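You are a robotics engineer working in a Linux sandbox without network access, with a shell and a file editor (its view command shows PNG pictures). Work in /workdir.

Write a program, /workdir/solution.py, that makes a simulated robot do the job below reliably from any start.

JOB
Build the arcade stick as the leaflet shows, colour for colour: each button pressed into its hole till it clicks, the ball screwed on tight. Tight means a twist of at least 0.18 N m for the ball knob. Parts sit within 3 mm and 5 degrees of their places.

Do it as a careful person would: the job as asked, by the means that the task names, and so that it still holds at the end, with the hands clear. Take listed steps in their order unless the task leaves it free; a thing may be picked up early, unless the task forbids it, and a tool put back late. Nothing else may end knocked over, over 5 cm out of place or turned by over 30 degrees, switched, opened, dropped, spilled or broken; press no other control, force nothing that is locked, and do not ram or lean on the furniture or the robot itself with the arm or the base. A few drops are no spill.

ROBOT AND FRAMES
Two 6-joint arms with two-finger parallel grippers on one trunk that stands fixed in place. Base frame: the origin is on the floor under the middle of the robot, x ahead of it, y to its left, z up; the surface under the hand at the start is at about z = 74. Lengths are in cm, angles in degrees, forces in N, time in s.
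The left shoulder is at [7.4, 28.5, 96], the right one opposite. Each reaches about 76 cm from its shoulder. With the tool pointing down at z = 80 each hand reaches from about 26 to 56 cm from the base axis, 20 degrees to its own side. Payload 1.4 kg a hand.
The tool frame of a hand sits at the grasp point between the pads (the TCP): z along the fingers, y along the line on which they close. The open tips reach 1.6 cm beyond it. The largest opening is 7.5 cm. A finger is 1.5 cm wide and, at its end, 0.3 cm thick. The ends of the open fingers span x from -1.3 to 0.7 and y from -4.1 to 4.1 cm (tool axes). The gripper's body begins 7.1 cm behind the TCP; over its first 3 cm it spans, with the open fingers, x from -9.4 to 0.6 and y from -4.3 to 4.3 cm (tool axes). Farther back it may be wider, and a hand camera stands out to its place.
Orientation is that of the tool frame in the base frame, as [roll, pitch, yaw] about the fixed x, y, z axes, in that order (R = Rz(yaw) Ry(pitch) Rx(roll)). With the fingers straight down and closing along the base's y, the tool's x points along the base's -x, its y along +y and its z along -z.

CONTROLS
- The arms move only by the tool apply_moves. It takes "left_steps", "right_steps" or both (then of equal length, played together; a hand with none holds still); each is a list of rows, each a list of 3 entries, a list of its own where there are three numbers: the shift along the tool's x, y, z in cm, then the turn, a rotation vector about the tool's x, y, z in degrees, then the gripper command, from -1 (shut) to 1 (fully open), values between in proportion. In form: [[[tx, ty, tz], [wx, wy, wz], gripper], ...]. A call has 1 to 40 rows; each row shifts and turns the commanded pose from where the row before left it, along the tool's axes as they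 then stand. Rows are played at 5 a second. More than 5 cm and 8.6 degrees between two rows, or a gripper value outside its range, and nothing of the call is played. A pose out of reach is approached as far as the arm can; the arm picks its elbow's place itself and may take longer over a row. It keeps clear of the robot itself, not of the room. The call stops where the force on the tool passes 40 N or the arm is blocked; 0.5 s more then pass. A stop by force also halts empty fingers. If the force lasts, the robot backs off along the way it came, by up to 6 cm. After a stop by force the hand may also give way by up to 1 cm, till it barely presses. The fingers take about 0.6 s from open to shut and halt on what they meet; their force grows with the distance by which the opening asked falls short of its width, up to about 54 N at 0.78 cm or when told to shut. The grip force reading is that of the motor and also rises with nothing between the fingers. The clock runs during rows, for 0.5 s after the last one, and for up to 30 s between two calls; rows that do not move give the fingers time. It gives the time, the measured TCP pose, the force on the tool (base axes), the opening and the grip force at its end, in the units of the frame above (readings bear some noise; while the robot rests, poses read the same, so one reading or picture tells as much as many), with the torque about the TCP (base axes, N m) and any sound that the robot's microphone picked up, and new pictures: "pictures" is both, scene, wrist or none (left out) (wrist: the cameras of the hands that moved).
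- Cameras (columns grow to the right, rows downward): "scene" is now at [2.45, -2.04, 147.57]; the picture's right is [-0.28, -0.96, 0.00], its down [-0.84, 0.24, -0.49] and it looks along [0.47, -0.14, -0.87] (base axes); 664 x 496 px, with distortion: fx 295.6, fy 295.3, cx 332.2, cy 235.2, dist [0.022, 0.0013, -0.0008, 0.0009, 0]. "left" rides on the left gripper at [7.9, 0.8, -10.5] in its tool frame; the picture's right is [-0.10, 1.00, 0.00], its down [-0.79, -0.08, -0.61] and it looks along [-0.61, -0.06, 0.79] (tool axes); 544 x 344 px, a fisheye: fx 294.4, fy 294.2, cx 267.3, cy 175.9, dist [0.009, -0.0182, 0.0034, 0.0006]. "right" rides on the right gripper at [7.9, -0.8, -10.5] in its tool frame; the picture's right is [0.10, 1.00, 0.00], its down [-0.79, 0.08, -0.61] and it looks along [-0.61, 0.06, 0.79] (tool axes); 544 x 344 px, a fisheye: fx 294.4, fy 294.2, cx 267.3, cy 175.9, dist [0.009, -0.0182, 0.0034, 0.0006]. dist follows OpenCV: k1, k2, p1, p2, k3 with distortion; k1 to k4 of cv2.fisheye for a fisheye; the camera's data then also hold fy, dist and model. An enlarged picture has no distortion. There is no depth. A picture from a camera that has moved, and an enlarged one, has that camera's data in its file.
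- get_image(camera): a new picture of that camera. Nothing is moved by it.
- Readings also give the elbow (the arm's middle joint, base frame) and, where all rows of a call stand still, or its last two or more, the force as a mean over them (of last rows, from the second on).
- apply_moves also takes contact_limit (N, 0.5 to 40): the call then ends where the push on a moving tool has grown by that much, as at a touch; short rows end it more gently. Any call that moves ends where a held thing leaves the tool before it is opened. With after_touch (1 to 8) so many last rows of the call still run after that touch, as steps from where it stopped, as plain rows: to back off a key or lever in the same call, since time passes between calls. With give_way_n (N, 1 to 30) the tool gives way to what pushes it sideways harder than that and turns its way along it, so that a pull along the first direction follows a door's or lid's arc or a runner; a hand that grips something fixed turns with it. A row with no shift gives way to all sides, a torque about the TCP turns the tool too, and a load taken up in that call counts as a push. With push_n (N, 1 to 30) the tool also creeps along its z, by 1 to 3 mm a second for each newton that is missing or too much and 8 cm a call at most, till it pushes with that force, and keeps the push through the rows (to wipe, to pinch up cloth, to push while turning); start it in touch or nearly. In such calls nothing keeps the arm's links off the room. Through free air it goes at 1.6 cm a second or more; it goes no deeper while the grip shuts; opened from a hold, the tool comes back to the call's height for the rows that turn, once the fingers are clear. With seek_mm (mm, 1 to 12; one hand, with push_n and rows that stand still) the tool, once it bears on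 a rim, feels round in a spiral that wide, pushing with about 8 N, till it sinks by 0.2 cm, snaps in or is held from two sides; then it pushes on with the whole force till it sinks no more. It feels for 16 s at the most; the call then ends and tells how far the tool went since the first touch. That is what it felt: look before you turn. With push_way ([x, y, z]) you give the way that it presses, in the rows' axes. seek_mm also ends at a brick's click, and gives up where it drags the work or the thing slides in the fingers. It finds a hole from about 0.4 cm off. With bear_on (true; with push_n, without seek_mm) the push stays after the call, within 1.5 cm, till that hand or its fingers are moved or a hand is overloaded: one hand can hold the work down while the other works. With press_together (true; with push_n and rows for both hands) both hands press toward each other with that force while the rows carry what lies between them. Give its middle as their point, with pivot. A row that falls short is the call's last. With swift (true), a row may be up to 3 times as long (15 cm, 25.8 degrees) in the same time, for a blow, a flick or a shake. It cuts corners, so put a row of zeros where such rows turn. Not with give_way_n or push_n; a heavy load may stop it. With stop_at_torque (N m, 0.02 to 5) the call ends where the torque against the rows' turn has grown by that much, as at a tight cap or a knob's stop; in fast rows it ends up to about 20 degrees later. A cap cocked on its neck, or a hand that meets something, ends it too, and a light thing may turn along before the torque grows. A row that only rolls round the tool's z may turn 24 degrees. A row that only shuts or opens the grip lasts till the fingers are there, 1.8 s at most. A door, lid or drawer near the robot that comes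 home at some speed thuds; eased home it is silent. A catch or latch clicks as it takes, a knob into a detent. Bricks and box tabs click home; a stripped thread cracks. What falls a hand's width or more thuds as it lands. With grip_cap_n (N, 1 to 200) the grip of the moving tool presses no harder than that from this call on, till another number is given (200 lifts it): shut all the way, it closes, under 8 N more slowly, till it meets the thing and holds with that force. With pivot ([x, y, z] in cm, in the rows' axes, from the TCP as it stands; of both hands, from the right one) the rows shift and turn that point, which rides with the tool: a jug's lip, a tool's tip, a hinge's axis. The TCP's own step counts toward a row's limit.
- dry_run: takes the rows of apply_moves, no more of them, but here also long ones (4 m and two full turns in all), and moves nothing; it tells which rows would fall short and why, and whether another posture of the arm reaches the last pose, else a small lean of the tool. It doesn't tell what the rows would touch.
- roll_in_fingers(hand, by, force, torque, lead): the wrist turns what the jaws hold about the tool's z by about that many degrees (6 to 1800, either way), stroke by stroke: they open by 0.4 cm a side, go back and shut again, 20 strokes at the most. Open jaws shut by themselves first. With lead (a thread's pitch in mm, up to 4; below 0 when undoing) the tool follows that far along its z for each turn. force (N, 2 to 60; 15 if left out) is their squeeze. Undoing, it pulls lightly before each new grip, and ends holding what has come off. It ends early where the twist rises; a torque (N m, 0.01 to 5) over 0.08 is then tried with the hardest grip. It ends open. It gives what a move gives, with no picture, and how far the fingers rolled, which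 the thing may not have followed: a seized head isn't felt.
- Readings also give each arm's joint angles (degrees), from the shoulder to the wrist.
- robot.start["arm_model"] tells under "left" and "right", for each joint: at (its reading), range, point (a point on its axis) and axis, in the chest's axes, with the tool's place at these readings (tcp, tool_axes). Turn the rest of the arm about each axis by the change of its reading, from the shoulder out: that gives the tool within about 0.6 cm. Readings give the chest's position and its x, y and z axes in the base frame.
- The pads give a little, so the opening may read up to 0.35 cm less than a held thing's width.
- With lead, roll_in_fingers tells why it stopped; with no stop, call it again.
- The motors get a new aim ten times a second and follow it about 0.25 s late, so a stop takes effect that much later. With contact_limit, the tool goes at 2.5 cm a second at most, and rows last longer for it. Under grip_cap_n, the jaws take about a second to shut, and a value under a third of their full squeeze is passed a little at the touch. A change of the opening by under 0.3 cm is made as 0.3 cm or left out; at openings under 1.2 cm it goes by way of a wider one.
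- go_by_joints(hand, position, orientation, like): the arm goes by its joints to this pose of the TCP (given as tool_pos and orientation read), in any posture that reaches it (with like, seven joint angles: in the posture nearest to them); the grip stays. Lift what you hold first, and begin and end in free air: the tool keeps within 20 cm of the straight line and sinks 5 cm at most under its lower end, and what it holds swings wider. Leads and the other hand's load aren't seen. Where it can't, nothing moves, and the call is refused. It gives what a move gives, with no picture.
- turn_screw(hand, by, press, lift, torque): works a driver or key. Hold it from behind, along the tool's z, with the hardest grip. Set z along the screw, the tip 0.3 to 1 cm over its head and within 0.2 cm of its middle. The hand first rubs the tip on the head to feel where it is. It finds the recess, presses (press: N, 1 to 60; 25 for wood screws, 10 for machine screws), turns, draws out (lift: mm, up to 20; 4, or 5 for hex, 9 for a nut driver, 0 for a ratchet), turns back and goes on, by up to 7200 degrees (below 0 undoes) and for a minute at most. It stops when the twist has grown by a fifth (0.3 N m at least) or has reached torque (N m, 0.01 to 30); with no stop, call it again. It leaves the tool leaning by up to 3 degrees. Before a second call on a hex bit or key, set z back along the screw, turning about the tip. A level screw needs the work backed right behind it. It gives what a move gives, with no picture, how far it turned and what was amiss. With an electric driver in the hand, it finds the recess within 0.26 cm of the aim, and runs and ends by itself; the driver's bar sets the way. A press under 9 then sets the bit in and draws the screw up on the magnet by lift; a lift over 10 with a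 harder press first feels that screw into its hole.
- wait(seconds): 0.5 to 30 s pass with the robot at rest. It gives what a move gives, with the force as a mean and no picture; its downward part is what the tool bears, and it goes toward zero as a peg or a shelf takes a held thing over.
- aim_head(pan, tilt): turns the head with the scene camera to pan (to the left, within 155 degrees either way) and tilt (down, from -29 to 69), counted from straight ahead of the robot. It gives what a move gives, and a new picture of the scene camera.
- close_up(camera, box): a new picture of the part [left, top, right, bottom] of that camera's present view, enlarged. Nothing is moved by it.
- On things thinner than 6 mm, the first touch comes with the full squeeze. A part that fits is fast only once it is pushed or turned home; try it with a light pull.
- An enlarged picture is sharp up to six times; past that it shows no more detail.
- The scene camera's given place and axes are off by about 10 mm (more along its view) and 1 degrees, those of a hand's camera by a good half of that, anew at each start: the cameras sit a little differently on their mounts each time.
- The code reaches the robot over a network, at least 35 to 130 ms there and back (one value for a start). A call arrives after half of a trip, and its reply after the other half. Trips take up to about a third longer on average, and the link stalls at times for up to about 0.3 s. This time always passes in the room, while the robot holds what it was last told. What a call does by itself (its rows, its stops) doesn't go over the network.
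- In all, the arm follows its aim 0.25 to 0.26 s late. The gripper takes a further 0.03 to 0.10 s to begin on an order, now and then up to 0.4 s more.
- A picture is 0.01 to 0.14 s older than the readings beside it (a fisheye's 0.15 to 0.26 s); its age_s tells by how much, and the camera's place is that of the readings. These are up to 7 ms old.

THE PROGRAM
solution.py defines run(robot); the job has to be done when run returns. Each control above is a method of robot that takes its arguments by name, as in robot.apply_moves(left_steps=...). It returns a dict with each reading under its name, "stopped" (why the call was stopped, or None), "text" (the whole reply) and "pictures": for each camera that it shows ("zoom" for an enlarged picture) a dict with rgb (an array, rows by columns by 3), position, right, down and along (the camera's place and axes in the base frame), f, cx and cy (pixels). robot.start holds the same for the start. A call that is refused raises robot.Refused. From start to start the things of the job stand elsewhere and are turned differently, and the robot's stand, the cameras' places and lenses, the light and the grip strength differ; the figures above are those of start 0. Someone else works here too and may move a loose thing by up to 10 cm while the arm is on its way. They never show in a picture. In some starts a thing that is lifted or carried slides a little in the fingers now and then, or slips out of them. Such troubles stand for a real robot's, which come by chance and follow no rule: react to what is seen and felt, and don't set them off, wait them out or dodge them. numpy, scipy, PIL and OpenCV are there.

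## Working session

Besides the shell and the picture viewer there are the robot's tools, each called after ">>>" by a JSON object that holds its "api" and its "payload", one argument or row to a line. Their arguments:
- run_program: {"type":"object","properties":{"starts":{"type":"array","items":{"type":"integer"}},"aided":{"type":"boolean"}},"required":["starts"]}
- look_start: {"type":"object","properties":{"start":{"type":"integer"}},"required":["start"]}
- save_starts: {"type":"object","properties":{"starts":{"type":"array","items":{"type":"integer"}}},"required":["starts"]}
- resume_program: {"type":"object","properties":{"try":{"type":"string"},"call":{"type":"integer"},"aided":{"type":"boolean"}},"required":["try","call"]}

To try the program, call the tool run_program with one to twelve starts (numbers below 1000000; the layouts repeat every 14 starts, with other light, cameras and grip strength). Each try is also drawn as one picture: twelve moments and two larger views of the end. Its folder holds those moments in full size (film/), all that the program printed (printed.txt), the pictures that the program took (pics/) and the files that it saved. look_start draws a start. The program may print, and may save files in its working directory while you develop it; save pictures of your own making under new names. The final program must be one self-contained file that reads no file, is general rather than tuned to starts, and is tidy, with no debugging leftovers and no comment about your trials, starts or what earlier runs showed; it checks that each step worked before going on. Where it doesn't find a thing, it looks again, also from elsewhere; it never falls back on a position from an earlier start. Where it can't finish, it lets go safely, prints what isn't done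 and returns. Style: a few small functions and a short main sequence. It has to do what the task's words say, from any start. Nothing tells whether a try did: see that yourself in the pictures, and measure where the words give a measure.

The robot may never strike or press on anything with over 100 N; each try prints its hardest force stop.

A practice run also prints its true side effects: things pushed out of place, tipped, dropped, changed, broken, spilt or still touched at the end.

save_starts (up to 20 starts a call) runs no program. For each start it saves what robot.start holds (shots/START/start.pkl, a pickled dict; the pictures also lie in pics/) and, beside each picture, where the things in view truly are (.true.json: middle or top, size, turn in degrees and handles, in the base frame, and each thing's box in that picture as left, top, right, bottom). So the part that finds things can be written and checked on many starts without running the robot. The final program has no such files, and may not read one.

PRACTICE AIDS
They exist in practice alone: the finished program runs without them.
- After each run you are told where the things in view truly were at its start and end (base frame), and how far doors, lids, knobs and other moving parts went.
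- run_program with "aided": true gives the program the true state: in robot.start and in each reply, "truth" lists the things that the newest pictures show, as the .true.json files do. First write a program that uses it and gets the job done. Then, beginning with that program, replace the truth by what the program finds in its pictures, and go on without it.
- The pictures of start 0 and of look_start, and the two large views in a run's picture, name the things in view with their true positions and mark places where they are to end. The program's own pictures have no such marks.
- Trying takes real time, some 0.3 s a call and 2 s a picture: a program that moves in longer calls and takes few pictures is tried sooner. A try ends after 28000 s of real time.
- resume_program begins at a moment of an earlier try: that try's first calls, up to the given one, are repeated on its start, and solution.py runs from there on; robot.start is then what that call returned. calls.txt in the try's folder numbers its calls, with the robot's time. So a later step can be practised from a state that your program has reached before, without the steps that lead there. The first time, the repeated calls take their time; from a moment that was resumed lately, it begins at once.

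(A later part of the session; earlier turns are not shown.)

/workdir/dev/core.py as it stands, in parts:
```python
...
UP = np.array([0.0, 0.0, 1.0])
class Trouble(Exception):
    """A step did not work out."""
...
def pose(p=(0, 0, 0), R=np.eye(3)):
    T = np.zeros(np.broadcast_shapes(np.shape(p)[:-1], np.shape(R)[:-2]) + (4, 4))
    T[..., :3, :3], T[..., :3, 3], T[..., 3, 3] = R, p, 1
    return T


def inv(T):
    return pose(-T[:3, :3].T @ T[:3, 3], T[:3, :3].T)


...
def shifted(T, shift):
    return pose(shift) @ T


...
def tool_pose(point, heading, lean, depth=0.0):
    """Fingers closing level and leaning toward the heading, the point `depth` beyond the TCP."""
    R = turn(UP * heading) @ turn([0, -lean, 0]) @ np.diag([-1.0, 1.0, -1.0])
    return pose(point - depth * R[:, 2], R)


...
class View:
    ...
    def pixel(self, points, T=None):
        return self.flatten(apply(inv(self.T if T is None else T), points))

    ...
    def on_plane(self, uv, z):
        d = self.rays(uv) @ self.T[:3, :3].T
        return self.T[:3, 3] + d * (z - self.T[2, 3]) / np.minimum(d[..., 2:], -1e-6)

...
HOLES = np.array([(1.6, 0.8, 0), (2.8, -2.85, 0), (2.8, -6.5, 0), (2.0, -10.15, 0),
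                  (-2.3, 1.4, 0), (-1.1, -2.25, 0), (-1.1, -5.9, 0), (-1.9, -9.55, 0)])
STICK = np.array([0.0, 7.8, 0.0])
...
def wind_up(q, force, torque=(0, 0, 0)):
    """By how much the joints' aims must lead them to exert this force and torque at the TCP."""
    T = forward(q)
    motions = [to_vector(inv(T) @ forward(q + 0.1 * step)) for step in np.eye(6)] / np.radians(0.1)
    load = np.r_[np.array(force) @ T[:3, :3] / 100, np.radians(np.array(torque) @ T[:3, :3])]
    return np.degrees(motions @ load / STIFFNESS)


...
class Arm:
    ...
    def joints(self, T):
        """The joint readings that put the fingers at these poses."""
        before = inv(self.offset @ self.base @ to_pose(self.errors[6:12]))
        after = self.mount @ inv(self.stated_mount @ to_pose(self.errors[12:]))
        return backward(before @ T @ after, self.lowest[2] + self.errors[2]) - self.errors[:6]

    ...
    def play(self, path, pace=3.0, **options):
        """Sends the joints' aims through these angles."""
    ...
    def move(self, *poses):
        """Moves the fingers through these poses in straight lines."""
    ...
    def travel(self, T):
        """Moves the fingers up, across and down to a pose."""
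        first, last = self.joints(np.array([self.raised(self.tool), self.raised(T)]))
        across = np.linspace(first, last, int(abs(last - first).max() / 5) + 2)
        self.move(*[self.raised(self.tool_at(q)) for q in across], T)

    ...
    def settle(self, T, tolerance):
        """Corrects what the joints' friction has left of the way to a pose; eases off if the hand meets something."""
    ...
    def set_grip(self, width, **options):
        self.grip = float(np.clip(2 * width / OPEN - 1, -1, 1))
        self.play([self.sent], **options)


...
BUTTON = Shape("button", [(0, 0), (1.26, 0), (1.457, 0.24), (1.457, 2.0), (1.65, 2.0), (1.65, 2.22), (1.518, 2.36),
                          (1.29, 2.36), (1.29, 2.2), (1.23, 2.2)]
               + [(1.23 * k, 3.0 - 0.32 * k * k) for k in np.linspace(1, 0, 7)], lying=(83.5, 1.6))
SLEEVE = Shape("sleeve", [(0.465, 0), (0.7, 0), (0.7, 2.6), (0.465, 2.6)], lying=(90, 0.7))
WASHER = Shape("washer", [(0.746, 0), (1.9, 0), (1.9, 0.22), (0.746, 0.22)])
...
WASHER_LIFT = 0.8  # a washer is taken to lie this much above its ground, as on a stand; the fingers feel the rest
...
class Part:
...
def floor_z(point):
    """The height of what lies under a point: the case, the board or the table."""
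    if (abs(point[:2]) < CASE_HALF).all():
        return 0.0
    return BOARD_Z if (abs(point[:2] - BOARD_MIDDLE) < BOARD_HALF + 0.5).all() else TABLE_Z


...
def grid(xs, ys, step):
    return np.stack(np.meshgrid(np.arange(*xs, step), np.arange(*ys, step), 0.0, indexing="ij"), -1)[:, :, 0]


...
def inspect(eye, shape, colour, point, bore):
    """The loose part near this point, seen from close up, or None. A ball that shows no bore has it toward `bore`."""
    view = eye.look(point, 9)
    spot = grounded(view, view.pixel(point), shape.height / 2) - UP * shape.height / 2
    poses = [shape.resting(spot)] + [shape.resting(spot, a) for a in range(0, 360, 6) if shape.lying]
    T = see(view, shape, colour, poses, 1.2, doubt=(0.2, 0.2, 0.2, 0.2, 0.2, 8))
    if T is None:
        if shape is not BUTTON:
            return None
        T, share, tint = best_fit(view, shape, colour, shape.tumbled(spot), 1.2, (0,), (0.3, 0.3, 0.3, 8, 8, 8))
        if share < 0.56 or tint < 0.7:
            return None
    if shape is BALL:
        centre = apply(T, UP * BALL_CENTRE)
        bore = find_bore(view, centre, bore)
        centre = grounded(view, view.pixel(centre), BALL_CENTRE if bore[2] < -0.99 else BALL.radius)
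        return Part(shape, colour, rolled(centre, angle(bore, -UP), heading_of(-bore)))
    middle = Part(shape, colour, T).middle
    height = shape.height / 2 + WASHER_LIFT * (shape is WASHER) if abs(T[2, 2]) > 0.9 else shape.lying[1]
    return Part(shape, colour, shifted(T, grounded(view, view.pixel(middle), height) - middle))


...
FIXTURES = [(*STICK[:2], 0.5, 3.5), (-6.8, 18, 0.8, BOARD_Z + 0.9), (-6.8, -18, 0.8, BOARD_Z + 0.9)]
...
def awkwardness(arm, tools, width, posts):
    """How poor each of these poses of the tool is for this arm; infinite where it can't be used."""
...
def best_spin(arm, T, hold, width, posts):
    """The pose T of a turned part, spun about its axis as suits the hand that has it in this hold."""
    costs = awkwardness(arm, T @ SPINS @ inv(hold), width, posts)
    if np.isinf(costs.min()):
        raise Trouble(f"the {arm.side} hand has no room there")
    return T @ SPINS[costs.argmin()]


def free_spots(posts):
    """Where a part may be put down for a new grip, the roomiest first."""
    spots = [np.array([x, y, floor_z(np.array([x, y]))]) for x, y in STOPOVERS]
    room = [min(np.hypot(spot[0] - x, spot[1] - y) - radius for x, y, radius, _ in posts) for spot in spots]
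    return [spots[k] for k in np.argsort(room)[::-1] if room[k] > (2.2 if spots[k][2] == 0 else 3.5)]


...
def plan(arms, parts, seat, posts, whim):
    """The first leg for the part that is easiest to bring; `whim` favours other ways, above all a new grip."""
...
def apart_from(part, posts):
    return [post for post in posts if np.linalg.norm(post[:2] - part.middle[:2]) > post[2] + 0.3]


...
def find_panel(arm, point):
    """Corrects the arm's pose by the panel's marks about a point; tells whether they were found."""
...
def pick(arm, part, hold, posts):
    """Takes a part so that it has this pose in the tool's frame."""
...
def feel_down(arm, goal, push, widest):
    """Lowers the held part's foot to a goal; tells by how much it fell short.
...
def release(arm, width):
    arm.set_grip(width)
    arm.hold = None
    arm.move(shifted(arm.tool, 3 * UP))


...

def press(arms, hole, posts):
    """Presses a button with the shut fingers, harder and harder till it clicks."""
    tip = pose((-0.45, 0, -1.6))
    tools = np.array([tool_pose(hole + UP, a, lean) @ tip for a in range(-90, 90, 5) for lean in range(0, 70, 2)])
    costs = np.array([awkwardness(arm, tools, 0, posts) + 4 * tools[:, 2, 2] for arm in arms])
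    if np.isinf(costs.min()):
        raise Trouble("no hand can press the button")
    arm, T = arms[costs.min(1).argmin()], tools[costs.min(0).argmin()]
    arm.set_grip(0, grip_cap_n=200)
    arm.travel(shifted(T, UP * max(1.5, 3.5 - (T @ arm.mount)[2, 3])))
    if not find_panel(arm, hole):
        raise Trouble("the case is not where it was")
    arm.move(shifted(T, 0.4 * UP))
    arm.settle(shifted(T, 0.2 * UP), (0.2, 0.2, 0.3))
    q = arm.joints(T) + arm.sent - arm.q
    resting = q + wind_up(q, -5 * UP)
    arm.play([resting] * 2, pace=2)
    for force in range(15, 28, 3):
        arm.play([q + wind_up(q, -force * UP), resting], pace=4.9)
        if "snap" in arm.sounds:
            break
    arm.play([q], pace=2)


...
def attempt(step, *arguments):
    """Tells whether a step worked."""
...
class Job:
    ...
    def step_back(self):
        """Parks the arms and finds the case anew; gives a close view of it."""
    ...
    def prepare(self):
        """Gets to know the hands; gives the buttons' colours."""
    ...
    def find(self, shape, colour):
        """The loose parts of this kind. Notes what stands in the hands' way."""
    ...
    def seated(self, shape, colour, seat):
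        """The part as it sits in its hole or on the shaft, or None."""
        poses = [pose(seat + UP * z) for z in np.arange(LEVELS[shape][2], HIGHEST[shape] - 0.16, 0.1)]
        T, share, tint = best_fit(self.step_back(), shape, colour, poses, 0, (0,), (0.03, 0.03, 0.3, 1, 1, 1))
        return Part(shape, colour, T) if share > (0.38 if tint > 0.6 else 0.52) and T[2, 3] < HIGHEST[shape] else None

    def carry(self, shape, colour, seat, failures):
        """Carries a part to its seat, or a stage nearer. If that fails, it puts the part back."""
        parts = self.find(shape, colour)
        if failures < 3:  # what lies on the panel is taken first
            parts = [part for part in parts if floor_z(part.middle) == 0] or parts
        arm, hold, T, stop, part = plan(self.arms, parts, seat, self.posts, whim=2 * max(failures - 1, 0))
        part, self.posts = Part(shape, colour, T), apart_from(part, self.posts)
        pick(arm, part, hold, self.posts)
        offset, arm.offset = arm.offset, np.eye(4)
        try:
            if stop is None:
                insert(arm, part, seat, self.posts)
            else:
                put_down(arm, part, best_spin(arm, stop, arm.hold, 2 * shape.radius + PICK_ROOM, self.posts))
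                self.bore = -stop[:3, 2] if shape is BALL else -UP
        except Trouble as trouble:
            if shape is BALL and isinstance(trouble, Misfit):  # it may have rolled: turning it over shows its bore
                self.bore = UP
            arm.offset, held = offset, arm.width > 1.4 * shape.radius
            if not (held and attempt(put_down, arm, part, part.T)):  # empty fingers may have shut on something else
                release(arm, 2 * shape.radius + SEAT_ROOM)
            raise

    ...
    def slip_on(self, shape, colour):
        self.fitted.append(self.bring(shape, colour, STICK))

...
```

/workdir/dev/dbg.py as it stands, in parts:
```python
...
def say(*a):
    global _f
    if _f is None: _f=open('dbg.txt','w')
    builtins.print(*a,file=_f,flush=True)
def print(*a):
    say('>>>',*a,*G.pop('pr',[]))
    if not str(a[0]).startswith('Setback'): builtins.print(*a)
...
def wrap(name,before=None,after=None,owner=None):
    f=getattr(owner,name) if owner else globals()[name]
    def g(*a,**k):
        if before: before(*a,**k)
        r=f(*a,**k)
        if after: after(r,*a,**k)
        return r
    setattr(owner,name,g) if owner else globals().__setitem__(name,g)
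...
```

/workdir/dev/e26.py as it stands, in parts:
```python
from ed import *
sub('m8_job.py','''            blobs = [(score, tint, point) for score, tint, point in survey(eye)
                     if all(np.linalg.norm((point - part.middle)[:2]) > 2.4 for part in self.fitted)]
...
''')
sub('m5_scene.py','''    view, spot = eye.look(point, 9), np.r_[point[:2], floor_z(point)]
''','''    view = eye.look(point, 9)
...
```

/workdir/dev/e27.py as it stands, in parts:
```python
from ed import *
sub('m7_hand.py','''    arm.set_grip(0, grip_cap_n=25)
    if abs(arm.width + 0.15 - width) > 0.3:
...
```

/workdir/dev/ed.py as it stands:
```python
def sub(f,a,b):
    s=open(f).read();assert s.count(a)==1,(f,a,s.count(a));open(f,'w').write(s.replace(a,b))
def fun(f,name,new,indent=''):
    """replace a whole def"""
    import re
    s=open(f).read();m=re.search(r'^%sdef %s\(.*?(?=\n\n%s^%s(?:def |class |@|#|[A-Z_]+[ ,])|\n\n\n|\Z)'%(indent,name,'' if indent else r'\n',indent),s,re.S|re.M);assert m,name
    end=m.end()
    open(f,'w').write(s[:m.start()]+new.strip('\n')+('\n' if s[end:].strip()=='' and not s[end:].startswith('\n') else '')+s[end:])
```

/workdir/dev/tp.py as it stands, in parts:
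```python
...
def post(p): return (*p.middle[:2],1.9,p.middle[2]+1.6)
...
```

View /workdir/dev/m148.png

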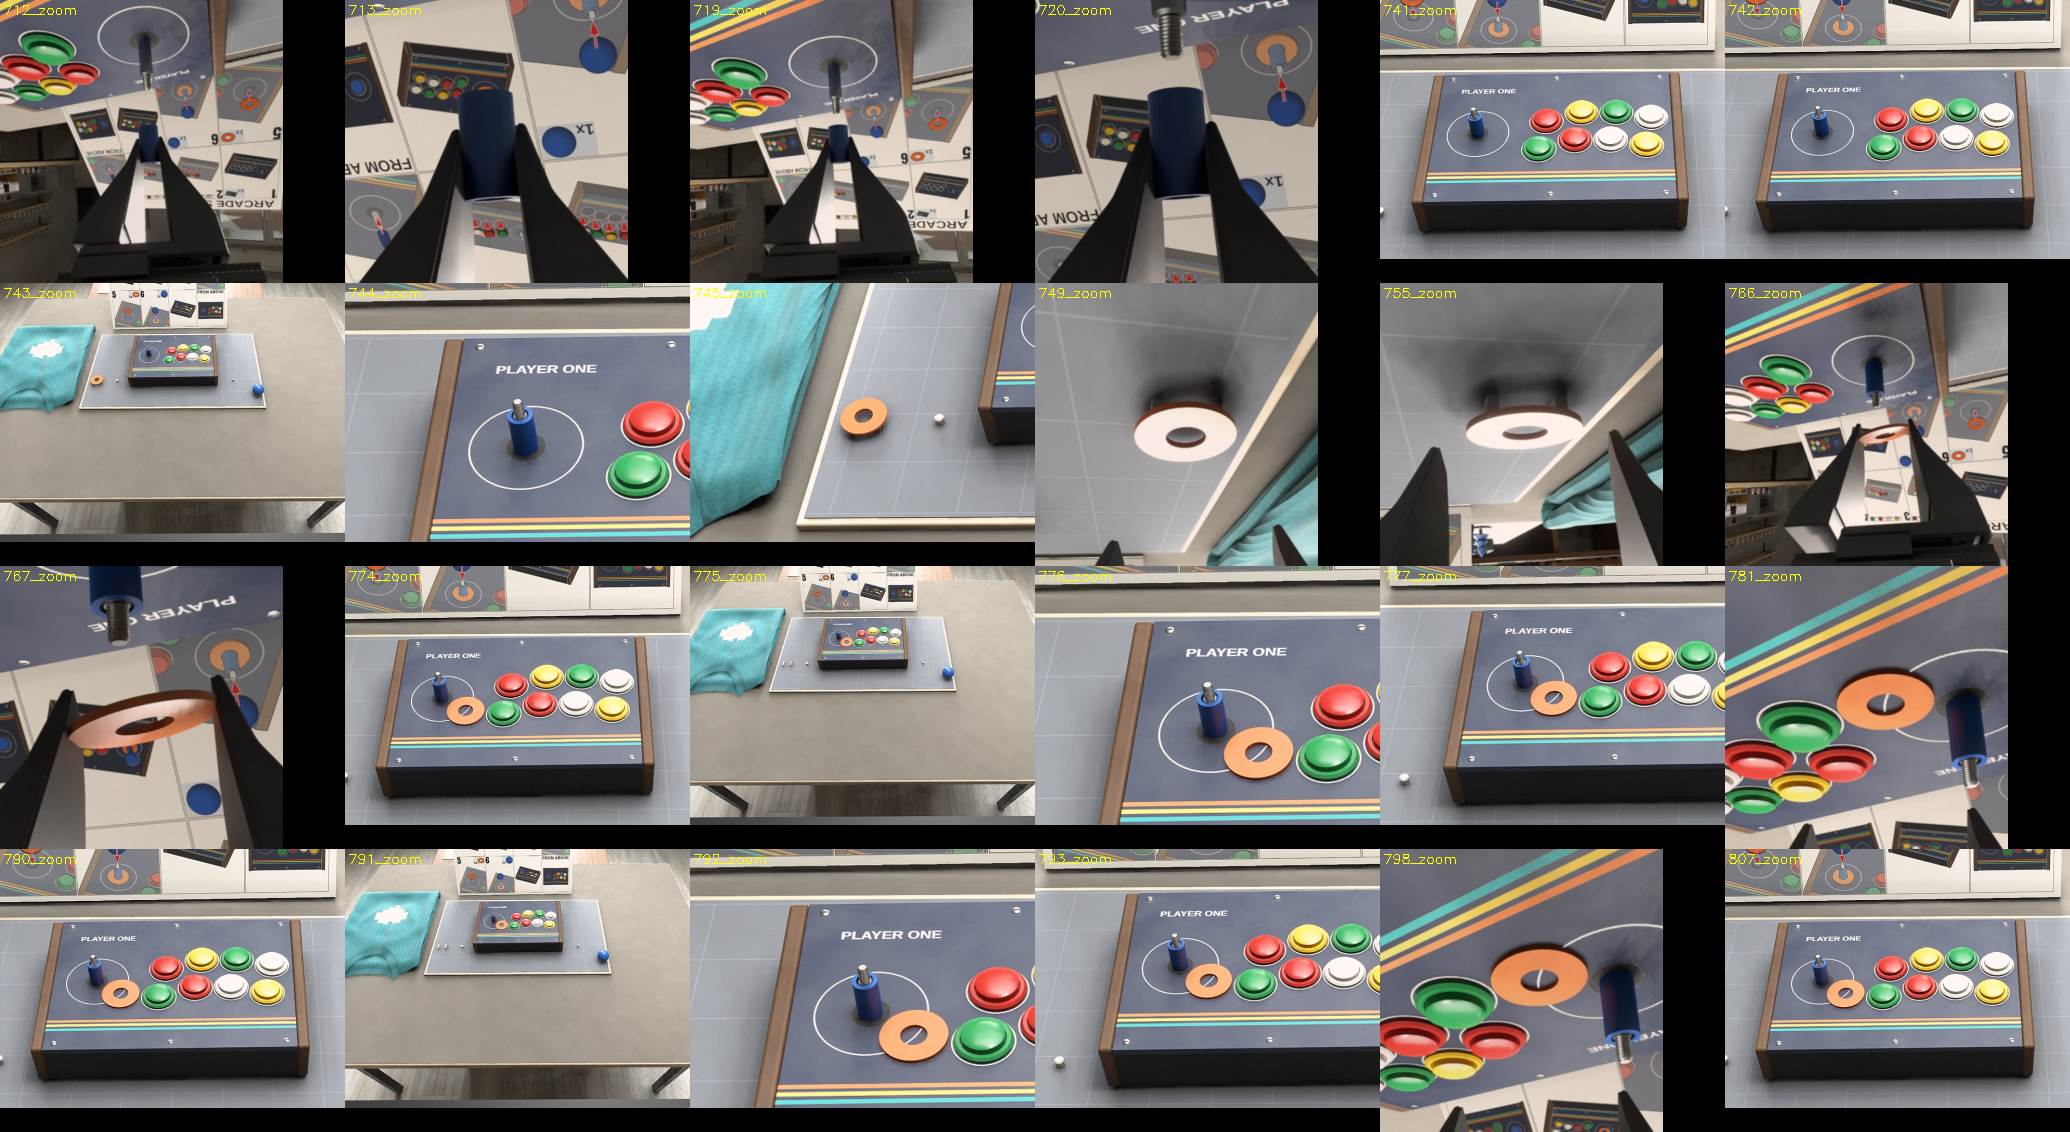

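View /workdir/dev/m49.png

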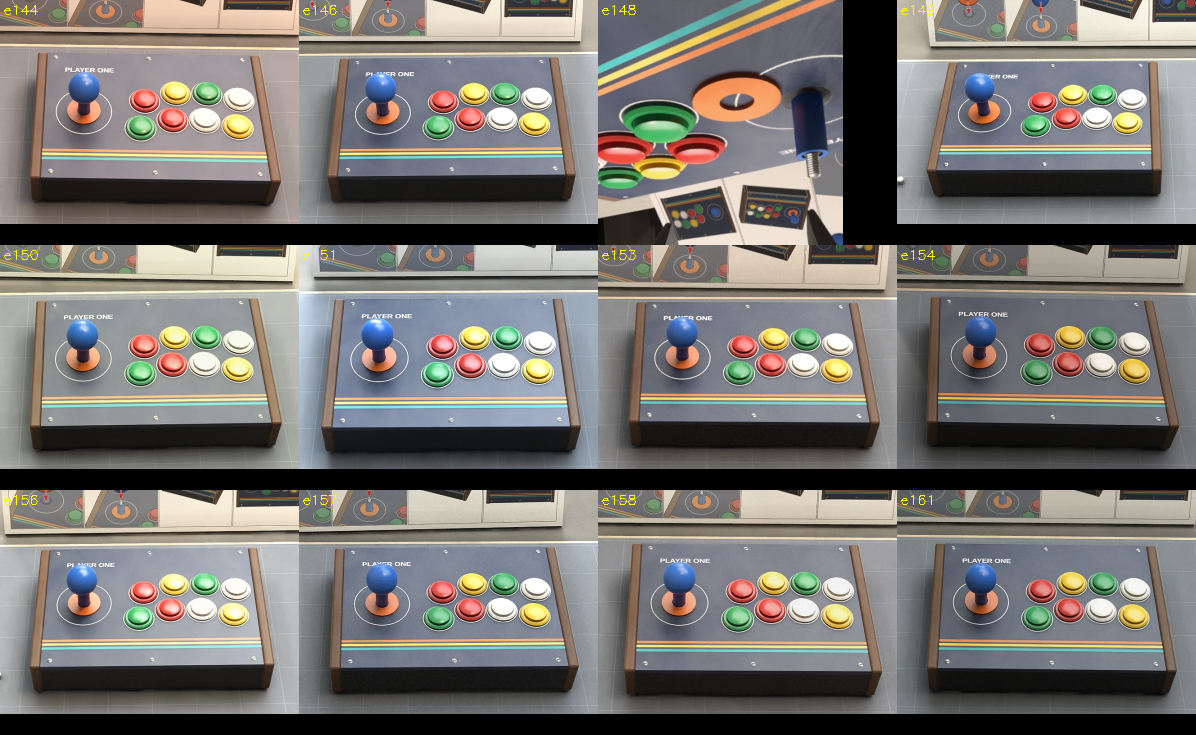

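```bash
cd /workdir; rm -rf dev_bak12; mkdir dev_bak12; cp dev/m?_*.py dev/core.py dev_bak12/; cd dev; cat > e29.py <<'E'
from ed import *
sub('m5_scene.py','''    height = shape.height / 2 + WASHER_LIFT * (shape is WASHER) if abs(T[2, 2]) > 0.9 else shape.lying[1]
''','''    if shape is WASHER and floor_z(middle) == 0:
        return Part(shape, colour, pose(np.r_[view.on_plane(view.pixel(middle), shape.height / 2)[:2], WASHER_LIFT]))
    height = shape.height / 2 + WASHER_LIFT * (shape is WASHER) if abs(T[2, 2]) > 0.9 else shape.lying[1]
''')
sub('m6_plan.py','''def free_spots(posts):
''','''def room_at(spots, posts):
    """How far each of these spots is from the nearest post."""
    return np.min([np.hypot(spots[..., 0] - x, spots[..., 1] - y) - radius for x, y, radius, _ in posts], 0)


def way_out(start, posts):
    """The spot of the panel to which a washer is best slid if it lies hemmed in there, or None."""
    room = room_at(start, posts)
    if floor_z(start) < 0 or not 0.5 < room < 3.7:
        return None
    spots = grid((-6.5, 6.6), (-10, 10.1), 0.5).reshape(-1, 3)
    spots = spots[room_at(np.linspace(start, spots, 20), posts).min(0) > min(room, 2.2) - 0.1]
    gains = np.minimum(room_at(spots, posts), 4.7) - room - 0.1 * np.linalg.norm(spots - start, axis=1)
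    return spots[gains.argmax()] if (gains > 0.2).any() else None


def free_spots(posts):
''')
sub('m6_plan.py','''    room = [min(np.hypot(spot[0] - x, spot[1] - y) - radius for x, y, radius, _ in posts) for spot in spots]
''','''    room = room_at(np.array(spots), posts)
''')
sub('m7_hand.py','''def press(arms, hole, posts):
    """Presses a button with the shut fingers, harder and harder till it clicks."""
    tip = pose((-0.45, 0, -1.6))
    tools = np.array([tool_pose(hole + UP, a, lean) @ tip for a in range(-90, 90, 5) for lean in range(0, 70, 2)])
    costs = np.array([awkwardness(arm, tools, 0, posts) + 4 * tools[:, 2, 2] for arm in arms])
    if np.isinf(costs.min()):
        raise Trouble("no hand can press the button")
    arm, T = arms[costs.min(1).argmin()], tools[costs.min(0).argmin()]
    arm.set_grip(0, grip_cap_n=200)
    arm.travel(shifted(T, UP * max(1.5, 3.5 - (T @ arm.mount)[2, 3])))
    if not find_panel(arm, hole):
        raise Trouble("the case is not where it was")
    arm.move(shifted(T, 0.4 * UP))
    arm.settle(shifted(T, 0.2 * UP), (0.2, 0.2, 0.3))
''','''FINGERTIP = pose((0.45, 0, 1.6))  # in the tool's frame


def point_at(arms, spots, posts):
    """Brings shut fingers that reach all these spots of the panel over the first.

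    Gives their arm and the pose that has their tips at a button's height there.
    """
    tools = np.array([tool_pose(UP, a, lean) @ inv(FINGERTIP) for a in range(-90, 90, 5) for lean in range(0, 70, 2)])
    costs = np.array([sum(awkwardness(arm, shifted(tools, spot), 0, posts) for spot in spots) + 4 * tools[:, 2, 2]
                      for arm in arms])
    if np.isinf(costs.min()):
        raise Trouble("no hand reaches that spot of the panel")
    arm, T = arms[costs.min(1).argmin()], shifted(tools[costs.min(0).argmin()], spots[0])
    arm.set_grip(0, grip_cap_n=200)
    arm.travel(shifted(T, UP * max(1.5, 3.5 - (T @ arm.mount)[2, 3])))
    if not find_panel(arm, spots[0]):
        raise Trouble("the case is not where it was")
    arm.move(shifted(T, 0.4 * UP))
    arm.settle(shifted(T, 0.2 * UP), (0.2, 0.2, 0.3))
    return arm, T


def slide(arms, start, end, posts):
    """Slides the washer over the panel, with the shut fingertips in its hole."""
    arm, _ = point_at(arms, [start, end], posts)
    arm.hold = FINGERTIP
    feel_down(arm, start - UP, 1.5, 0)
    path = arm.joints(shifted(arm.tool, np.linspace(0, end - start, 8)))
    arm.play(path + arm.sent - arm.q + wind_up(arm.q, -2 * UP), pace=1)
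    release(arm, 0)


def press(arms, hole, posts):
    """Presses a button with the shut fingers, harder and harder till it clicks."""
    arm, T = point_at(arms, [hole], posts)
''')
sub('m8_job.py','''        arm, hold, T, stop, part = plan(''','''        start = parts[0].middle * [1, 1, 0]
        if shape is WASHER and failures % 2 and (end := way_out(start, self.posts)) is not None:
            slide(self.arms, start, end, self.posts)
            return
        arm, hold, T, stop, part = plan(''')
E
python3 e29.py && ./mk.sh && python3 -m py_compile core.py && awk 'length>120' core.py | wc -l; cat > x.py <<'E'
from core import *
posts=FIXTURES+[(*h[:2],r,t) for h in HOLES for r,t in((1.6,.25),(1.2,.75))]
for s in [(-2,5.3),(2.68,6.73),(0,10.5),(0,7.8),(3.4,10.4),(-5.9,-3),(6.5,-4),(0,4.8),(-6,8),(-7,24),(-3,8),(0.3,7.9)]:
    print(s,way_out(np.r_[s,0.],posts))
print(len(free_spots(posts)))
E
python3 x.py; cat > r10.py <<'E'
wrap('slide',before=lambda arms,s,e,p:say('  slide',s,e))
def main(robot):
    j=Job(robot);j.prepare()
    j.slip_on(SLEEVE,'blue')
    j.fitted=[Part(BUTTON,'red',pose(h-2*UP)) for h in HOLES]+j.fitted
    fc=j.head.find_case;j.head.find_case=lambda n:fc(0)
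    x=inv(j.head.to_case)[0,3]
    spot=np.array((-2,5.3,0.) if x>66 else (2.4,6.2,0) if x>61 else (-0.3,4.7,0))
    j.step_back();parts=j.find(WASHER,'orange')
    arm,hold,T,stop,part=plan(j.arms,parts,STICK,j.posts,whim=0)
    part=Part(WASHER,'orange',T);pick(arm,part,hold,apart_from(part,j.posts));arm.offset=np.eye(4)
    T=best_spin(arm,pose(spot+UP*1.3),arm.hold,4.4,FIXTURES)
    arm.travel(shifted(T@inv(arm.hold),3*UP));find_panel(arm,spot);arm.move(T@inv(arm.hold));arm.settle(T@inv(arm.hold),.2);release(arm,4.4)
    say('placed',spot);failures=1
    for k in range(7):
        if j.seated(WASHER,'orange',STICK): print('done',k);break
        failures=0 if attempt(j.carry,WASHER,'orange',STICK,failures) else failures+1
        if time.time()-G['w']>780: print('time');break
E
./mk.sh r10.py && python3 -m py_compile ../solution.py && echo ok
```

```text
0
(-2, 5.3) [-5.5  7.   0. ]
(2.68, 6.73) [5.  6.5 0. ]
(0, 10.5) [-5. 10.  0.]
(0, 7.8) None
(3.4, 10.4) None
(-5.9, -3) [-6.5 -4.   0. ]
(6.5, -4) [6.5 5.  0. ]
(0, 4.8) [5.  6.5 0. ]
(-6, 8) None
(-7, 24) None
(-3, 8) [-5.5  8.   0. ]
(0.3, 7.9) None
41
ok
```

>>> {"api": "run_program", "payload": {
  "starts": [148,149,153,161],
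  "aided": true
}}

```text
start 148: the program ran to its end; ended at 306 s after 246 calls; force stops 0; side effects: none; picture: runs/050_start148/film.png
truly, at the start (base frame, cm): arcade stick case middle [68.0, 8.0, 79.2], turned -90.0 degrees; shaft sleeve middle [38.4, 18.6, 75.3], turned -154.0 degrees; dust washer middle [61.2, 32.0, 75.8], turned -90.0 degrees; arcade button middle [45.6, -2.3, 75.4], turned 81.0 degrees; arcade button middle [54.7, 34.1, 76.3], turned 90.0 degrees; arcade button middle [46.2, 5.3, 75.4], turned 60.0 degrees; arcade button middle [56.3, 27.1, 76.3], turned 0.0 degrees; arcade button middle [46.9, -20.0, 75.4], turned 112.0 degrees; arcade button middle [41.6, 12.2, 75.4], turned 68.0 degrees; arcade button middle [46.8, 21.1, 75.4], turned 48.0 degrees; arcade button middle [46.9, -9.5, 75.4], turned 59.0 degrees; ball knob middle [56.5, -17.5, 76.6], turned 174.0 degrees
truly, at the end (base frame, cm): arcade stick case middle [68.0, 8.0, 79.2], turned -90.0 degrees; shaft sleeve middle [68.0, 15.8, 81.2], turned -152.0 degrees; dust washer middle [67.9, 15.8, 80.0], turned -85.0 degrees; arcade button middle [45.6, -2.3, 75.4], turned 81.0 degrees; arcade button middle [54.7, 34.1, 76.3], turned 90.0 degrees; arcade button middle [46.2, 5.3, 75.4], turned 60.0 degrees; arcade button middle [56.3, 27.1, 76.3], turned 0.0 degrees; arcade button middle [46.9, -20.0, 75.4], turned 112.0 degrees; arcade button middle [41.6, 12.2, 75.4], turned 68.0 degrees; arcade button middle [46.8, 21.1, 75.4], turned 48.0 degrees; arcade button middle [46.9, -9.5, 75.4], turned 59.0 degrees; ball knob middle [56.5, -17.5, 76.6], turned 174.0 degrees
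done 3

start 149: the program ran to its end; ended at 305 s after 235 calls; force stops 0; side effects: none; picture: runs/050_start149/film.png
truly, at the start (base frame, cm): arcade stick case middle [68.2, 9.6, 79.2], turned -90.0 degrees; shaft sleeve middle [46.4, 8.6, 75.3], turned -119.0 degrees; dust washer middle [61.4, 33.6, 75.8], turned -90.0 degrees; arcade button middle [41.5, -10.4, 75.4], turned -82.0 degrees; arcade button middle [37.8, 26.2, 75.4], turned -25.0 degrees; arcade button middle [45.5, 3.9, 75.4], turned 93.0 degrees; arcade button middle [44.0, 13.5, 75.4], turned 172.0 degrees; arcade button middle [62.9, -17.3, 76.3], turned -154.0 degrees; arcade button middle [54.2, 12.7, 76.3], turned -90.0 degrees; arcade button middle [37.5, 10.6, 75.4], turned 129.0 degrees; arcade button middle [47.4, -6.6, 75.4], turned -49.0 degrees; ball knob middle [65.6, -10.2, 76.6], turned 26.0 degrees; arcade stick work board middle [67.4, 9.6, 74.8], turned -90.0 degrees
truly, at the end (base frame, cm): arcade stick case middle [68.2, 9.6, 79.2], turned -90.0 degrees; shaft sleeve middle [68.2, 17.4, 81.2], turned -123.0 degrees; dust washer middle [68.1, 17.4, 80.0], turned -121.0 degrees; arcade button middle [41.5, -10.4, 75.4], turned -82.0 degrees; arcade button middle [37.8, 26.2, 75.4], turned -25.0 degrees; arcade button middle [45.5, 3.9, 75.4], turned 93.0 degrees; arcade button middle [44.0, 13.5, 75.4], turned 172.0 degrees; arcade button middle [62.9, -17.3, 76.3], turned -154.0 degrees; arcade button middle [54.2, 12.7, 76.3], turned -90.0 degrees; arcade button middle [37.5, 10.6, 75.4], turned 129.0 degrees; arcade button middle [47.4, -6.6, 75.4], turned -49.0 degrees; ball knob middle [65.6, -10.2, 76.6], turned 26.0 degrees
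done 2

start 153: the program ran to its end; ended at 261 s after 201 calls; force stops 0; side effects: arcade washer is still touched; picture: runs/050_start153/film.png
truly, at the start (base frame, cm): arcade stick case middle [63.0, -7.0, 79.2], turned -90.0 degrees; shaft sleeve middle [35.8, -2.1, 75.3], turned -94.0 degrees; dust washer middle [56.2, 17.0, 75.8], turned -90.0 degrees; arcade button middle [58.5, -37.5, 75.6], turned 9.0 degrees; arcade button middle [35.4, 9.5, 75.4], turned -89.0 degrees; arcade button middle [37.4, -13.0, 75.4], turned -137.0 degrees; arcade button middle [34.5, 18.9, 75.4], turned 65.0 degrees; arcade button middle [40.1, -26.8, 75.4], turned 15.0 degrees; arcade button middle [36.7, 3.2, 75.4], turned -164.0 degrees; arcade button middle [46.9, 12.4, 76.3], turned -170.0 degrees; arcade button middle [51.2, -31.5, 76.3], turned -74.0 degrees; ball knob middle [58.2, -28.5, 76.6], turned -114.0 degrees; arcade stick work board middle [62.2, -7.0, 74.8], turned -90.0 degrees
truly, at the end (base frame, cm): arcade stick case middle [63.0, -7.0, 79.2], turned -90.0 degrees; shaft sleeve middle [63.1, 0.8, 81.2], turned -79.0 degrees; dust washer middle [56.3, 17.1, 76.0], turned -93.0 degrees; arcade button middle [58.5, -37.5, 75.6], turned 9.0 degrees; arcade button middle [35.4, 9.5, 75.4], turned -89.0 degrees; arcade button middle [37.4, -13.0, 75.4], turned -137.0 degrees; arcade button middle [34.5, 18.9, 75.4], turned 65.0 degrees; arcade button middle [40.1, -26.8, 75.4], turned 15.0 degrees; arcade button middle [36.7, 3.2, 75.4], turned -164.0 degrees; arcade button middle [46.9, 12.4, 76.3], turned -170.0 degrees; arcade button middle [51.2, -31.5, 76.3], turned -74.0 degrees; ball knob middle [58.2, -28.5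, 76.6], turned -114.0 degrees; teal t-shirt middle [65.2, 37.0, 75.1], its own corners (two of the hem, then the upper outer ends) [[49.5, 32.4, 74.9], [49.5, 41.6, 75.0], [59.7, 47.0, 75.0], [59.7, 26.9, 75.0]], the middle of its top edge [46.9, 37.0, 74.2], 28% lying open; arcade stick work board middle [62.2, -7.0, 74.8], turned -90.0 degrees; arcade stick leaflet middle [89.8, -5.2, 87.3], turned -91.0 degrees
Traceback (most recent call last):
  File "solution.py", line 1649, in run
    try: main(Spy(robot))
         ~~~~^^^^^^^^^^^^
  File "solution.py", line 1663, in main
    T=best_spin(arm,pose(spot+UP*1.3),arm.hold,4.4,FIXTURES)
  File "solution.py", line 994, in best_spin
    raise Trouble(f"the {arm.side} hand has no room there")
<run_path>.Trouble: the left hand has no room there

start 161: the program ran to its end; ended at 194 s after 157 calls; force stops 0; side effects: arcade washer is still touched; arcade case is still touched; picture: runs/050_start161/film.png
truly, at the start (base frame, cm): arcade stick case middle [58.0, -7.0, 79.2], turned -90.0 degrees; shaft sleeve middle [34.6, 5.7, 75.3], turned -70.0 degrees; dust washer middle [51.2, 17.0, 75.8], turned -90.0 degrees; arcade button middle [51.6, -38.6, 75.4], turned 166.0 degrees; arcade button middle [31.1, 0.1, 75.4], turned -148.0 degrees; arcade button middle [37.4, -3.9, 75.4], turned -95.0 degrees; arcade button middle [22.9, 4.6, 75.4], turned 91.0 degrees; arcade button middle [31.7, -25.3, 75.4], turned -172.0 degrees; arcade button middle [43.8, 16.3, 76.3], turned 173.0 degrees; arcade button middle [31.9, -10.1, 75.4], turned -123.0 degrees; arcade button middle [43.3, -29.6, 76.3], turned -62.0 degrees; ball knob middle [50.4, -31.6, 76.6], turned 120.0 degrees; arcade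 stick work board middle [57.2, -7.0, 74.8], turned -90.0 degrees; teal t-shirt middle [60.2, 37.0, 75.1], its own corners (two of the hem, then the upper outer ends) [[44.5, 32.4, 74.9], [44.5, 41.6, 75.0], [54.7, 47.0, 75.0], [54.7, 26.9, 75.0]], the middle of its top edge [41.9, 37.0, 74.2], 28% lying open
truly, at the end (base frame, cm): arcade stick case middle [58.0, -7.0, 79.2], turned -90.0 degrees; shaft sleeve middle [58.0, 0.8, 81.2], turned -63.0 degrees; dust washer middle [58.5, -2.8, 81.8], turned -127.0 degrees; arcade button middle [51.6, -38.6, 75.4], turned 166.0 degrees; arcade button middle [31.1, 0.1, 75.4], turned -148.0 degrees; arcade button middle [37.4, -3.9, 75.4], turned -95.0 degrees; arcade button middle [22.9, 4.6, 75.4], turned 91.0 degrees; arcade button middle [31.7, -25.3, 75.4], turned -172.0 degrees; arcade button middle [43.8, 16.3, 76.3], turned 173.0 degrees; arcade button middle [31.9, -10.1, 75.4], turned -123.0 degrees; arcade button middle [43.3, -29.6, 76.3], turned -62.0 degrees; ball knob middle [50.4, -31.6, 76.6], turned 120.0 degrees; arcade stick work board middle [57.2, -7.0, 74.8], turned -90.0 degrees; arcade stick leaflet middle [85.5, -7.0, 87.3], turned -90.0 degrees; teal t-shirt middle [60.2, 37.0, 75.1], its own corners (two of the hem, then the upper outer ends) [[44.5, 32.4, 74.9], [44.5, 41.6, 75.0], [54.7, 47.0, 75.0], [54.7, 26.9, 75.0]], the middle of its top edge [41.9, 37.0, 74.2], 28% lying open
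Traceback (most recent call last):
  File "solution.py", line 1649, in run
    try: main(Spy(robot))
         ~~~~^^^^^^^^^^^^
  File "solution.py", line 1664, in main
    arm.travel(shifted(T@inv(arm.hold),3*UP));find_panel(arm,spot);arm.move(T@inv(arm.hold));arm.settle(T@inv(arm.hold),.2);release(arm,4.4)
                                                                                             ~~~~~~~~~~^^^^^^^^^^^^^^^^^^^^
  File "solution.py", line 1577, in g
    r=f(*a,**k)
  File "solution.py", line 495, in settle
    raise Trouble(f"the {self.side} hand did not get to its place")
<run_path>.Trouble: the left hand did not get to its place
```

```bash
cd /workdir/runs; for s in 148 149; do echo "--- $s"; awk '/^placed/{p=1} p' 050_start$s/dbg.txt | grep -v "find_case\|offset\|caught" | cut -c1-260; done
```

```text
--- 148
placed [-2.   5.3  0. ]
    k17 seated orange washer none 0.21 0.13 [-0.01  7.83 -0.02] d [-0.01  0.03 -0.13] tilt 2.2 (array([-1.9,  5.3,  0. ]), 0, -105.0)
    survey b(-12,-25)10.0 b(-0,8)5.7 y(-14,26)3.3 r(-27,4)3.2 r(-23,-10)2.8 y(-22,-17)2.6 g(-22,-28)2.5 g(-22,-2)2.3 w(-21,13)2.1 w(-11,19)1.9 w(-21,-18)1.4 o(-3,5)1.1 o(-22,-10)0.9 o(-21,-28)0.9 o(-21,-18)0.8 o(-26,4)0.8 o(-21,-3)0.8 o(-14,19)0.8 o(-3,-2)0.7 
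    k19 inspect orange washer OK 0.91 0.97 [-1.89  5.29  0.07] d [-0.21 -0.1  -0.04] tilt 0.2 (array([-1.9,  5.3,  0. ]), 0, -105.0)
  slide [-1.92  5.29  0.  ] [-5.5  7.   0. ]
    k20 find_panel marks 465 cam z 7.5 
    feel 1.07 12 foot [ 0.28 -0.11  1.15] | 2.1(0.8) 2.1(0.2) 1.8(0.5) 1.7(0.6) 1.4(0.4) 1.4(0.7) 1.2(0.3) 1.2(1.0) 1.1(1.5,0.5:2) 1.1(1.5,1:3) 1.1(1.3,1.5:3)
    k21 seated orange washer none 0.24 0.00 [-0.01  7.83 -0.05] d [-0.01  0.03 -0.16] tilt 0.6 (array([-4.1,  6. ,  0. ]), 0, -105.0)
    survey b(-12,-25)10.0 b(-0,8)6.3 y(-14,26)3.3 r(-27,4)3.2 r(-23,-10)2.8 y(-22,-17)2.6 g(-22,-28)2.5 g(-22,-2)2.3 w(-21,13)2.1 w(-11,20)1.9 w(-21,-18)1.4 o(-5,6)1.2 o(-22,-10)0.9 o(-21,-28)0.9 o(-21,-18)0.8 o(-26,4)0.8 o(-22,-3)0.8 o(-14,19)0.7 o(-23,13)0.7
    k23 inspect orange washer OK 0.88 0.99 [-4.11  5.96  0.06] d [-0.17  0.   -0.05] tilt 0.1 (array([-4.1,  6. ,  0. ]), 0, -105.0)
  plan left lean 40 from [-4.15  5.95  0.8 ] to None
    k24 find_part orange washer OK 0.85 0.99 [-4.09  5.97  0.11] d [ 0.06  0.02 -0.8 ] tilt 0.3 (array([-4.1,  6. ,  0. ]), 0, -105.0)
    k25 find_part orange washer OK 0.90 0.99 [-4.1   5.98  0.88] d [ 0.05  0.02 -0.03] tilt 0.1 (array([-4.1,  6. ,  0. ]), 0, -105.0)
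    feel 0.63 10 foot [ 0.37 -0.1   0.67] | 0.7(1.6) 0.7(0.5) 0.7(1.0) 0.7(2.2) 0.7(3.2,0.5:2) 0.6(3.5,1:4) 0.7(3.4,0.5:2) 0.7(3.4,1:1) 0.6(3.2,1.5:2)
   !! 177 apply_moves ['stopped in row 1 (left hand): the held thing left the tool; the commanded pose is now the measured one']
>>> Setback: the left arm was stopped (stopped in row 1 (left hand): the held thing left the tool; the commanded pose is now the measured one). 2:1[-4.5  6.   0.1] 2:5[-3.8  5.9  0.9]
    k26 seated orange washer none 0.22 0.00 [-0.01  7.83 -0.04] d [-0.01  0.03 -0.15] tilt 1.0 (array([-6.3,  5.9,  0. ]), 0, -82.0)
    survey b(-12,-25)10.0 b(-1,8)6.4 y(-14,26)3.3 r(-27,4)3.2 r(-23,-10)2.8 y(-22,-17)2.6 g(-22,-28)2.5 g(-22,-2)2.3 w(-21,13)2.1 w(-11,19)1.9 w(-21,-18)1.4 o(-8,6)1.0 o(-22,-10)0.9 o(-21,-28)0.9 o(-21,-18)0.8 o(-26,4)0.8 o(-21,-3)0.8 o(-23,13)0.7 o(-14,19)0.7
    k28 inspect orange washer OK 0.87 0.97 [-6.3   5.89  0.08] d [-0.24 -0.07 -0.03] tilt 0.1 (array([-6.3,  5.9,  0. ]), 0, -82.0)
  plan left lean 40 from [-6.32  5.89  0.8 ] to None
    k29 find_part orange washer OK 0.83 0.97 [-6.26  5.9   0.06] d [ 0.06  0.01 -0.85] tilt 0.3 (array([-6.3,  5.9,  0. ]), 0, -82.0)
    k30 find_part orange washer OK 0.95 0.97 [-6.24  5.92  0.89] d [ 0.08  0.03 -0.02] tilt 0.1 (array([-6.3,  5.9,  0. ]), 0, -82.0)
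    feel 0.69 8 foot [0.24 0.02 0.72] | 0.8(0.2) 0.8(0.7) 0.7(0.8) 0.8(1.8) 0.7(2.2,0.5:2) 0.7(2.4,1:3) 0.7(2.0,1.5:2)
    picked tool [-6.85  6.31  2.41] dq [ 0.26  1.6  -0.2   1.64 -0.17 -0.06] F [-5.6, 2.4, 1.7] w 3.5 25.8
    k31 find_panel marks 350 cam z 10.2 
    k32 find_hold orange washer OK 0.98 0.96 [0.11 7.48 6.44] d [ 0.06 -0.05 -0.02] tilt 1.0 (array([0.1, 7.5, 6.3]), 1, -86.0)
    k33 find_panel marks 375 cam z 8.2 
    k34 find_hold orange washer OK 0.98 0.94 [0.14 7.79 4.49] d [ 0.03 -0.01 -0.01] tilt 0.7 (array([0.1, 7.8, 4.4]), 1, -86.0)
    feel 0.09 20 foot [-0.08  0.07  0.15] | 3.2(1.7) 2.6(0.9) 2.5(0.6) 2.5(1.4) 2.1(0.6) 1.9(0.7) 1.5(1.2) 1.5(0.8) 1.4(0.6) 1.2(0.6) 1.1(0.8) 1.0(0.7) 0.9(0.6) 0.8(0.7) 0.8(0.7) 0.5(0.6,0.5:1) 0.4(0.5) 0.4(0.5) 0.1(1.1,0.5:2)
    k35 seated orange washer OK 0.71 0.74 [-0.    7.82  0.02] d [-0.    0.02 -0.09] tilt 0.4 (array([-0.1,  7.8,  0. ]), 0, -85.0)
>>> done 3 2:3[-6.2  5.9  0.9]
end call 246 t 305.9 wall 461
--- 149
placed [-2.   5.3  0. ]
    k17 seated orange washer none 0.18 0.07 [0.   7.8  0.19] d [ 0.   -0.    0.08] tilt 1.1 (array([-2.1,  5.1,  0. ]), 0, -120.0)
    survey b(-3,-20)10.6 b(-0,8)5.8 r(-14,3)3.4 y(-31,17)3.3 g(-6,-26)2.9 y(-22,-16)2.6 r(-27,-19)2.5 w(-24,4)2.2 g(-23,-5)2.2 w(-30,1)2.2 w(6,47)1.3 o(-3,5)1.1 o(-26,-20)0.9 o(-21,-16)0.9 w(-20,-17)0.9 o(-14,3)0.8 o(-22,-6)0.8 o(-5,-27)0.8 o(-30,1)0.7 o(-0,1)
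    k19 inspect orange washer OK 0.89 0.97 [-2.19  5.12  0.18] d [-0.27 -0.06  0.07] tilt 0.2 (array([-2.1,  5.1,  0. ]), 0, -120.0)
  slide [-2.13  5.13  0.  ] [-5.5  7.   0. ]
    k20 find_panel marks 481 cam z 7.4 
    feel 1.09 14 foot [ 0.22 -0.09  1.14] | 2.3(1.5) 2.0(1.1) 2.0(0.5) 1.9(0.9) 2.0(2.1) 1.2(1.7,0.5:3) 1.3(0.3) 1.2(0.3) 1.2(0.3) 1.2(1.0) 1.1(1.3,0.5:0) 1.1(1.7,1:3) 1.1(1.4,1.5:4)
    k21 seated orange washer none 0.13 0.00 [0.   7.8  0.15] d [ 0.   -0.    0.04] tilt 0.0 (array([-4.5,  5.9,  0. ]), 0, -120.0)
    survey b(-3,-20)10.6 b(-1,8)6.2 r(-14,3)3.4 y(-31,17)3.4 g(-6,-26)2.9 y(-22,-16)2.6 r(-27,-19)2.6 w(-24,4)2.2 w(-30,1)2.2 g(-23,-5)2.2 w(6,47)1.4 o(-6,6)1.2 o(-26,-20)0.9 o(-21,-16)0.9 o(-14,3)0.8 o(-22,-6)0.8 o(-5,-27)0.8 o(1,-10)0.8 o(-30,1)0.7 o(-24,4)0
    k23 inspect orange washer OK 0.87 0.98 [-4.56  5.85  0.07] d [-0.23 -0.03 -0.04] tilt 0.1 (array([-4.5,  5.9,  0. ]), 0, -120.0)
  plan left lean 40 from [-4.59  5.85  0.8 ] to None
    k24 find_part orange washer OK 0.87 0.97 [-4.56  5.92  0.06] d [ 0.03  0.08 -0.85] tilt 0.2 (array([-4.5,  5.9,  0. ]), 0, -120.0)
    k25 find_part orange washer OK 0.91 0.94 [-4.62  5.78  0.92] d [-0.03 -0.07  0.01] tilt 0.1 (array([-4.5,  5.9,  0. ]), 0, -120.0)
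    feel 0.6 8 foot [ 0.34 -0.12  0.7 ] | 1.0(1.8) 1.0(2.5) 0.7(1.5) 0.7(2.1) 0.6(2.0,0.5:2) 0.6(1.9,1:3) 0.6(1.8,1.5:2)
    picked tool [-5.02  5.97  2.39] dq [-0.21  1.57  0.3   1.58 -0.01 -0.1 ] F [-2.7, 1.7, 4.3] w 3.51 21.2
    k26 find_panel marks 304 cam z 10.0 
    k27 find_hold orange washer OK 0.98 0.93 [0.08 7.29 6.65] d [-0.05 -0.01 -0.06] tilt 0.7 (array([0.1, 7.3, 6.5]), 1, -120.0)
    k28 find_panel marks 344 cam z 8.1 
    k29 find_hold orange washer OK 0.99 0.89 [-0.05  7.74  4.59] d [ 0.02 -0.01 -0.01] tilt 0.3 (array([0. , 7.7, 4.5]), 0, -120.0)
    feel 0.1 23 foot [-0.16  0.01 -0.1 ] | 3.2(0.7) 3.0(0.4) 3.0(0.9) 2.8(0.9) 2.5(0.8) 2.2(1.2) 2.3(1.4) 1.3(3.3,0.5:-2) 1.4(1.2) 1.4(1.7) 1.4(4.1) 1.4(4.5) 1.3(4.2,0.5:2) 1.3(4.5,1:2) 1.3(3.4,1.5:0) 1.3(3.1,2:0) 1.2(1.7,2.5:1) 0.7w(2.6,2.5:-1) 0.7(2.5,2:-1) 
    k30 seated orange washer OK 0.71 0.77 [-0.01  7.83 -0.  ] d [-0.01  0.03 -0.11] tilt 0.7 (array([-0.1,  7.8,  0. ]), 0, -121.0)
>>> done 2 2:0[-4.7  5.9  0.1] 2:3[-4.3  5.8  0.9]
end call 235 t 305.1 wall 473
```

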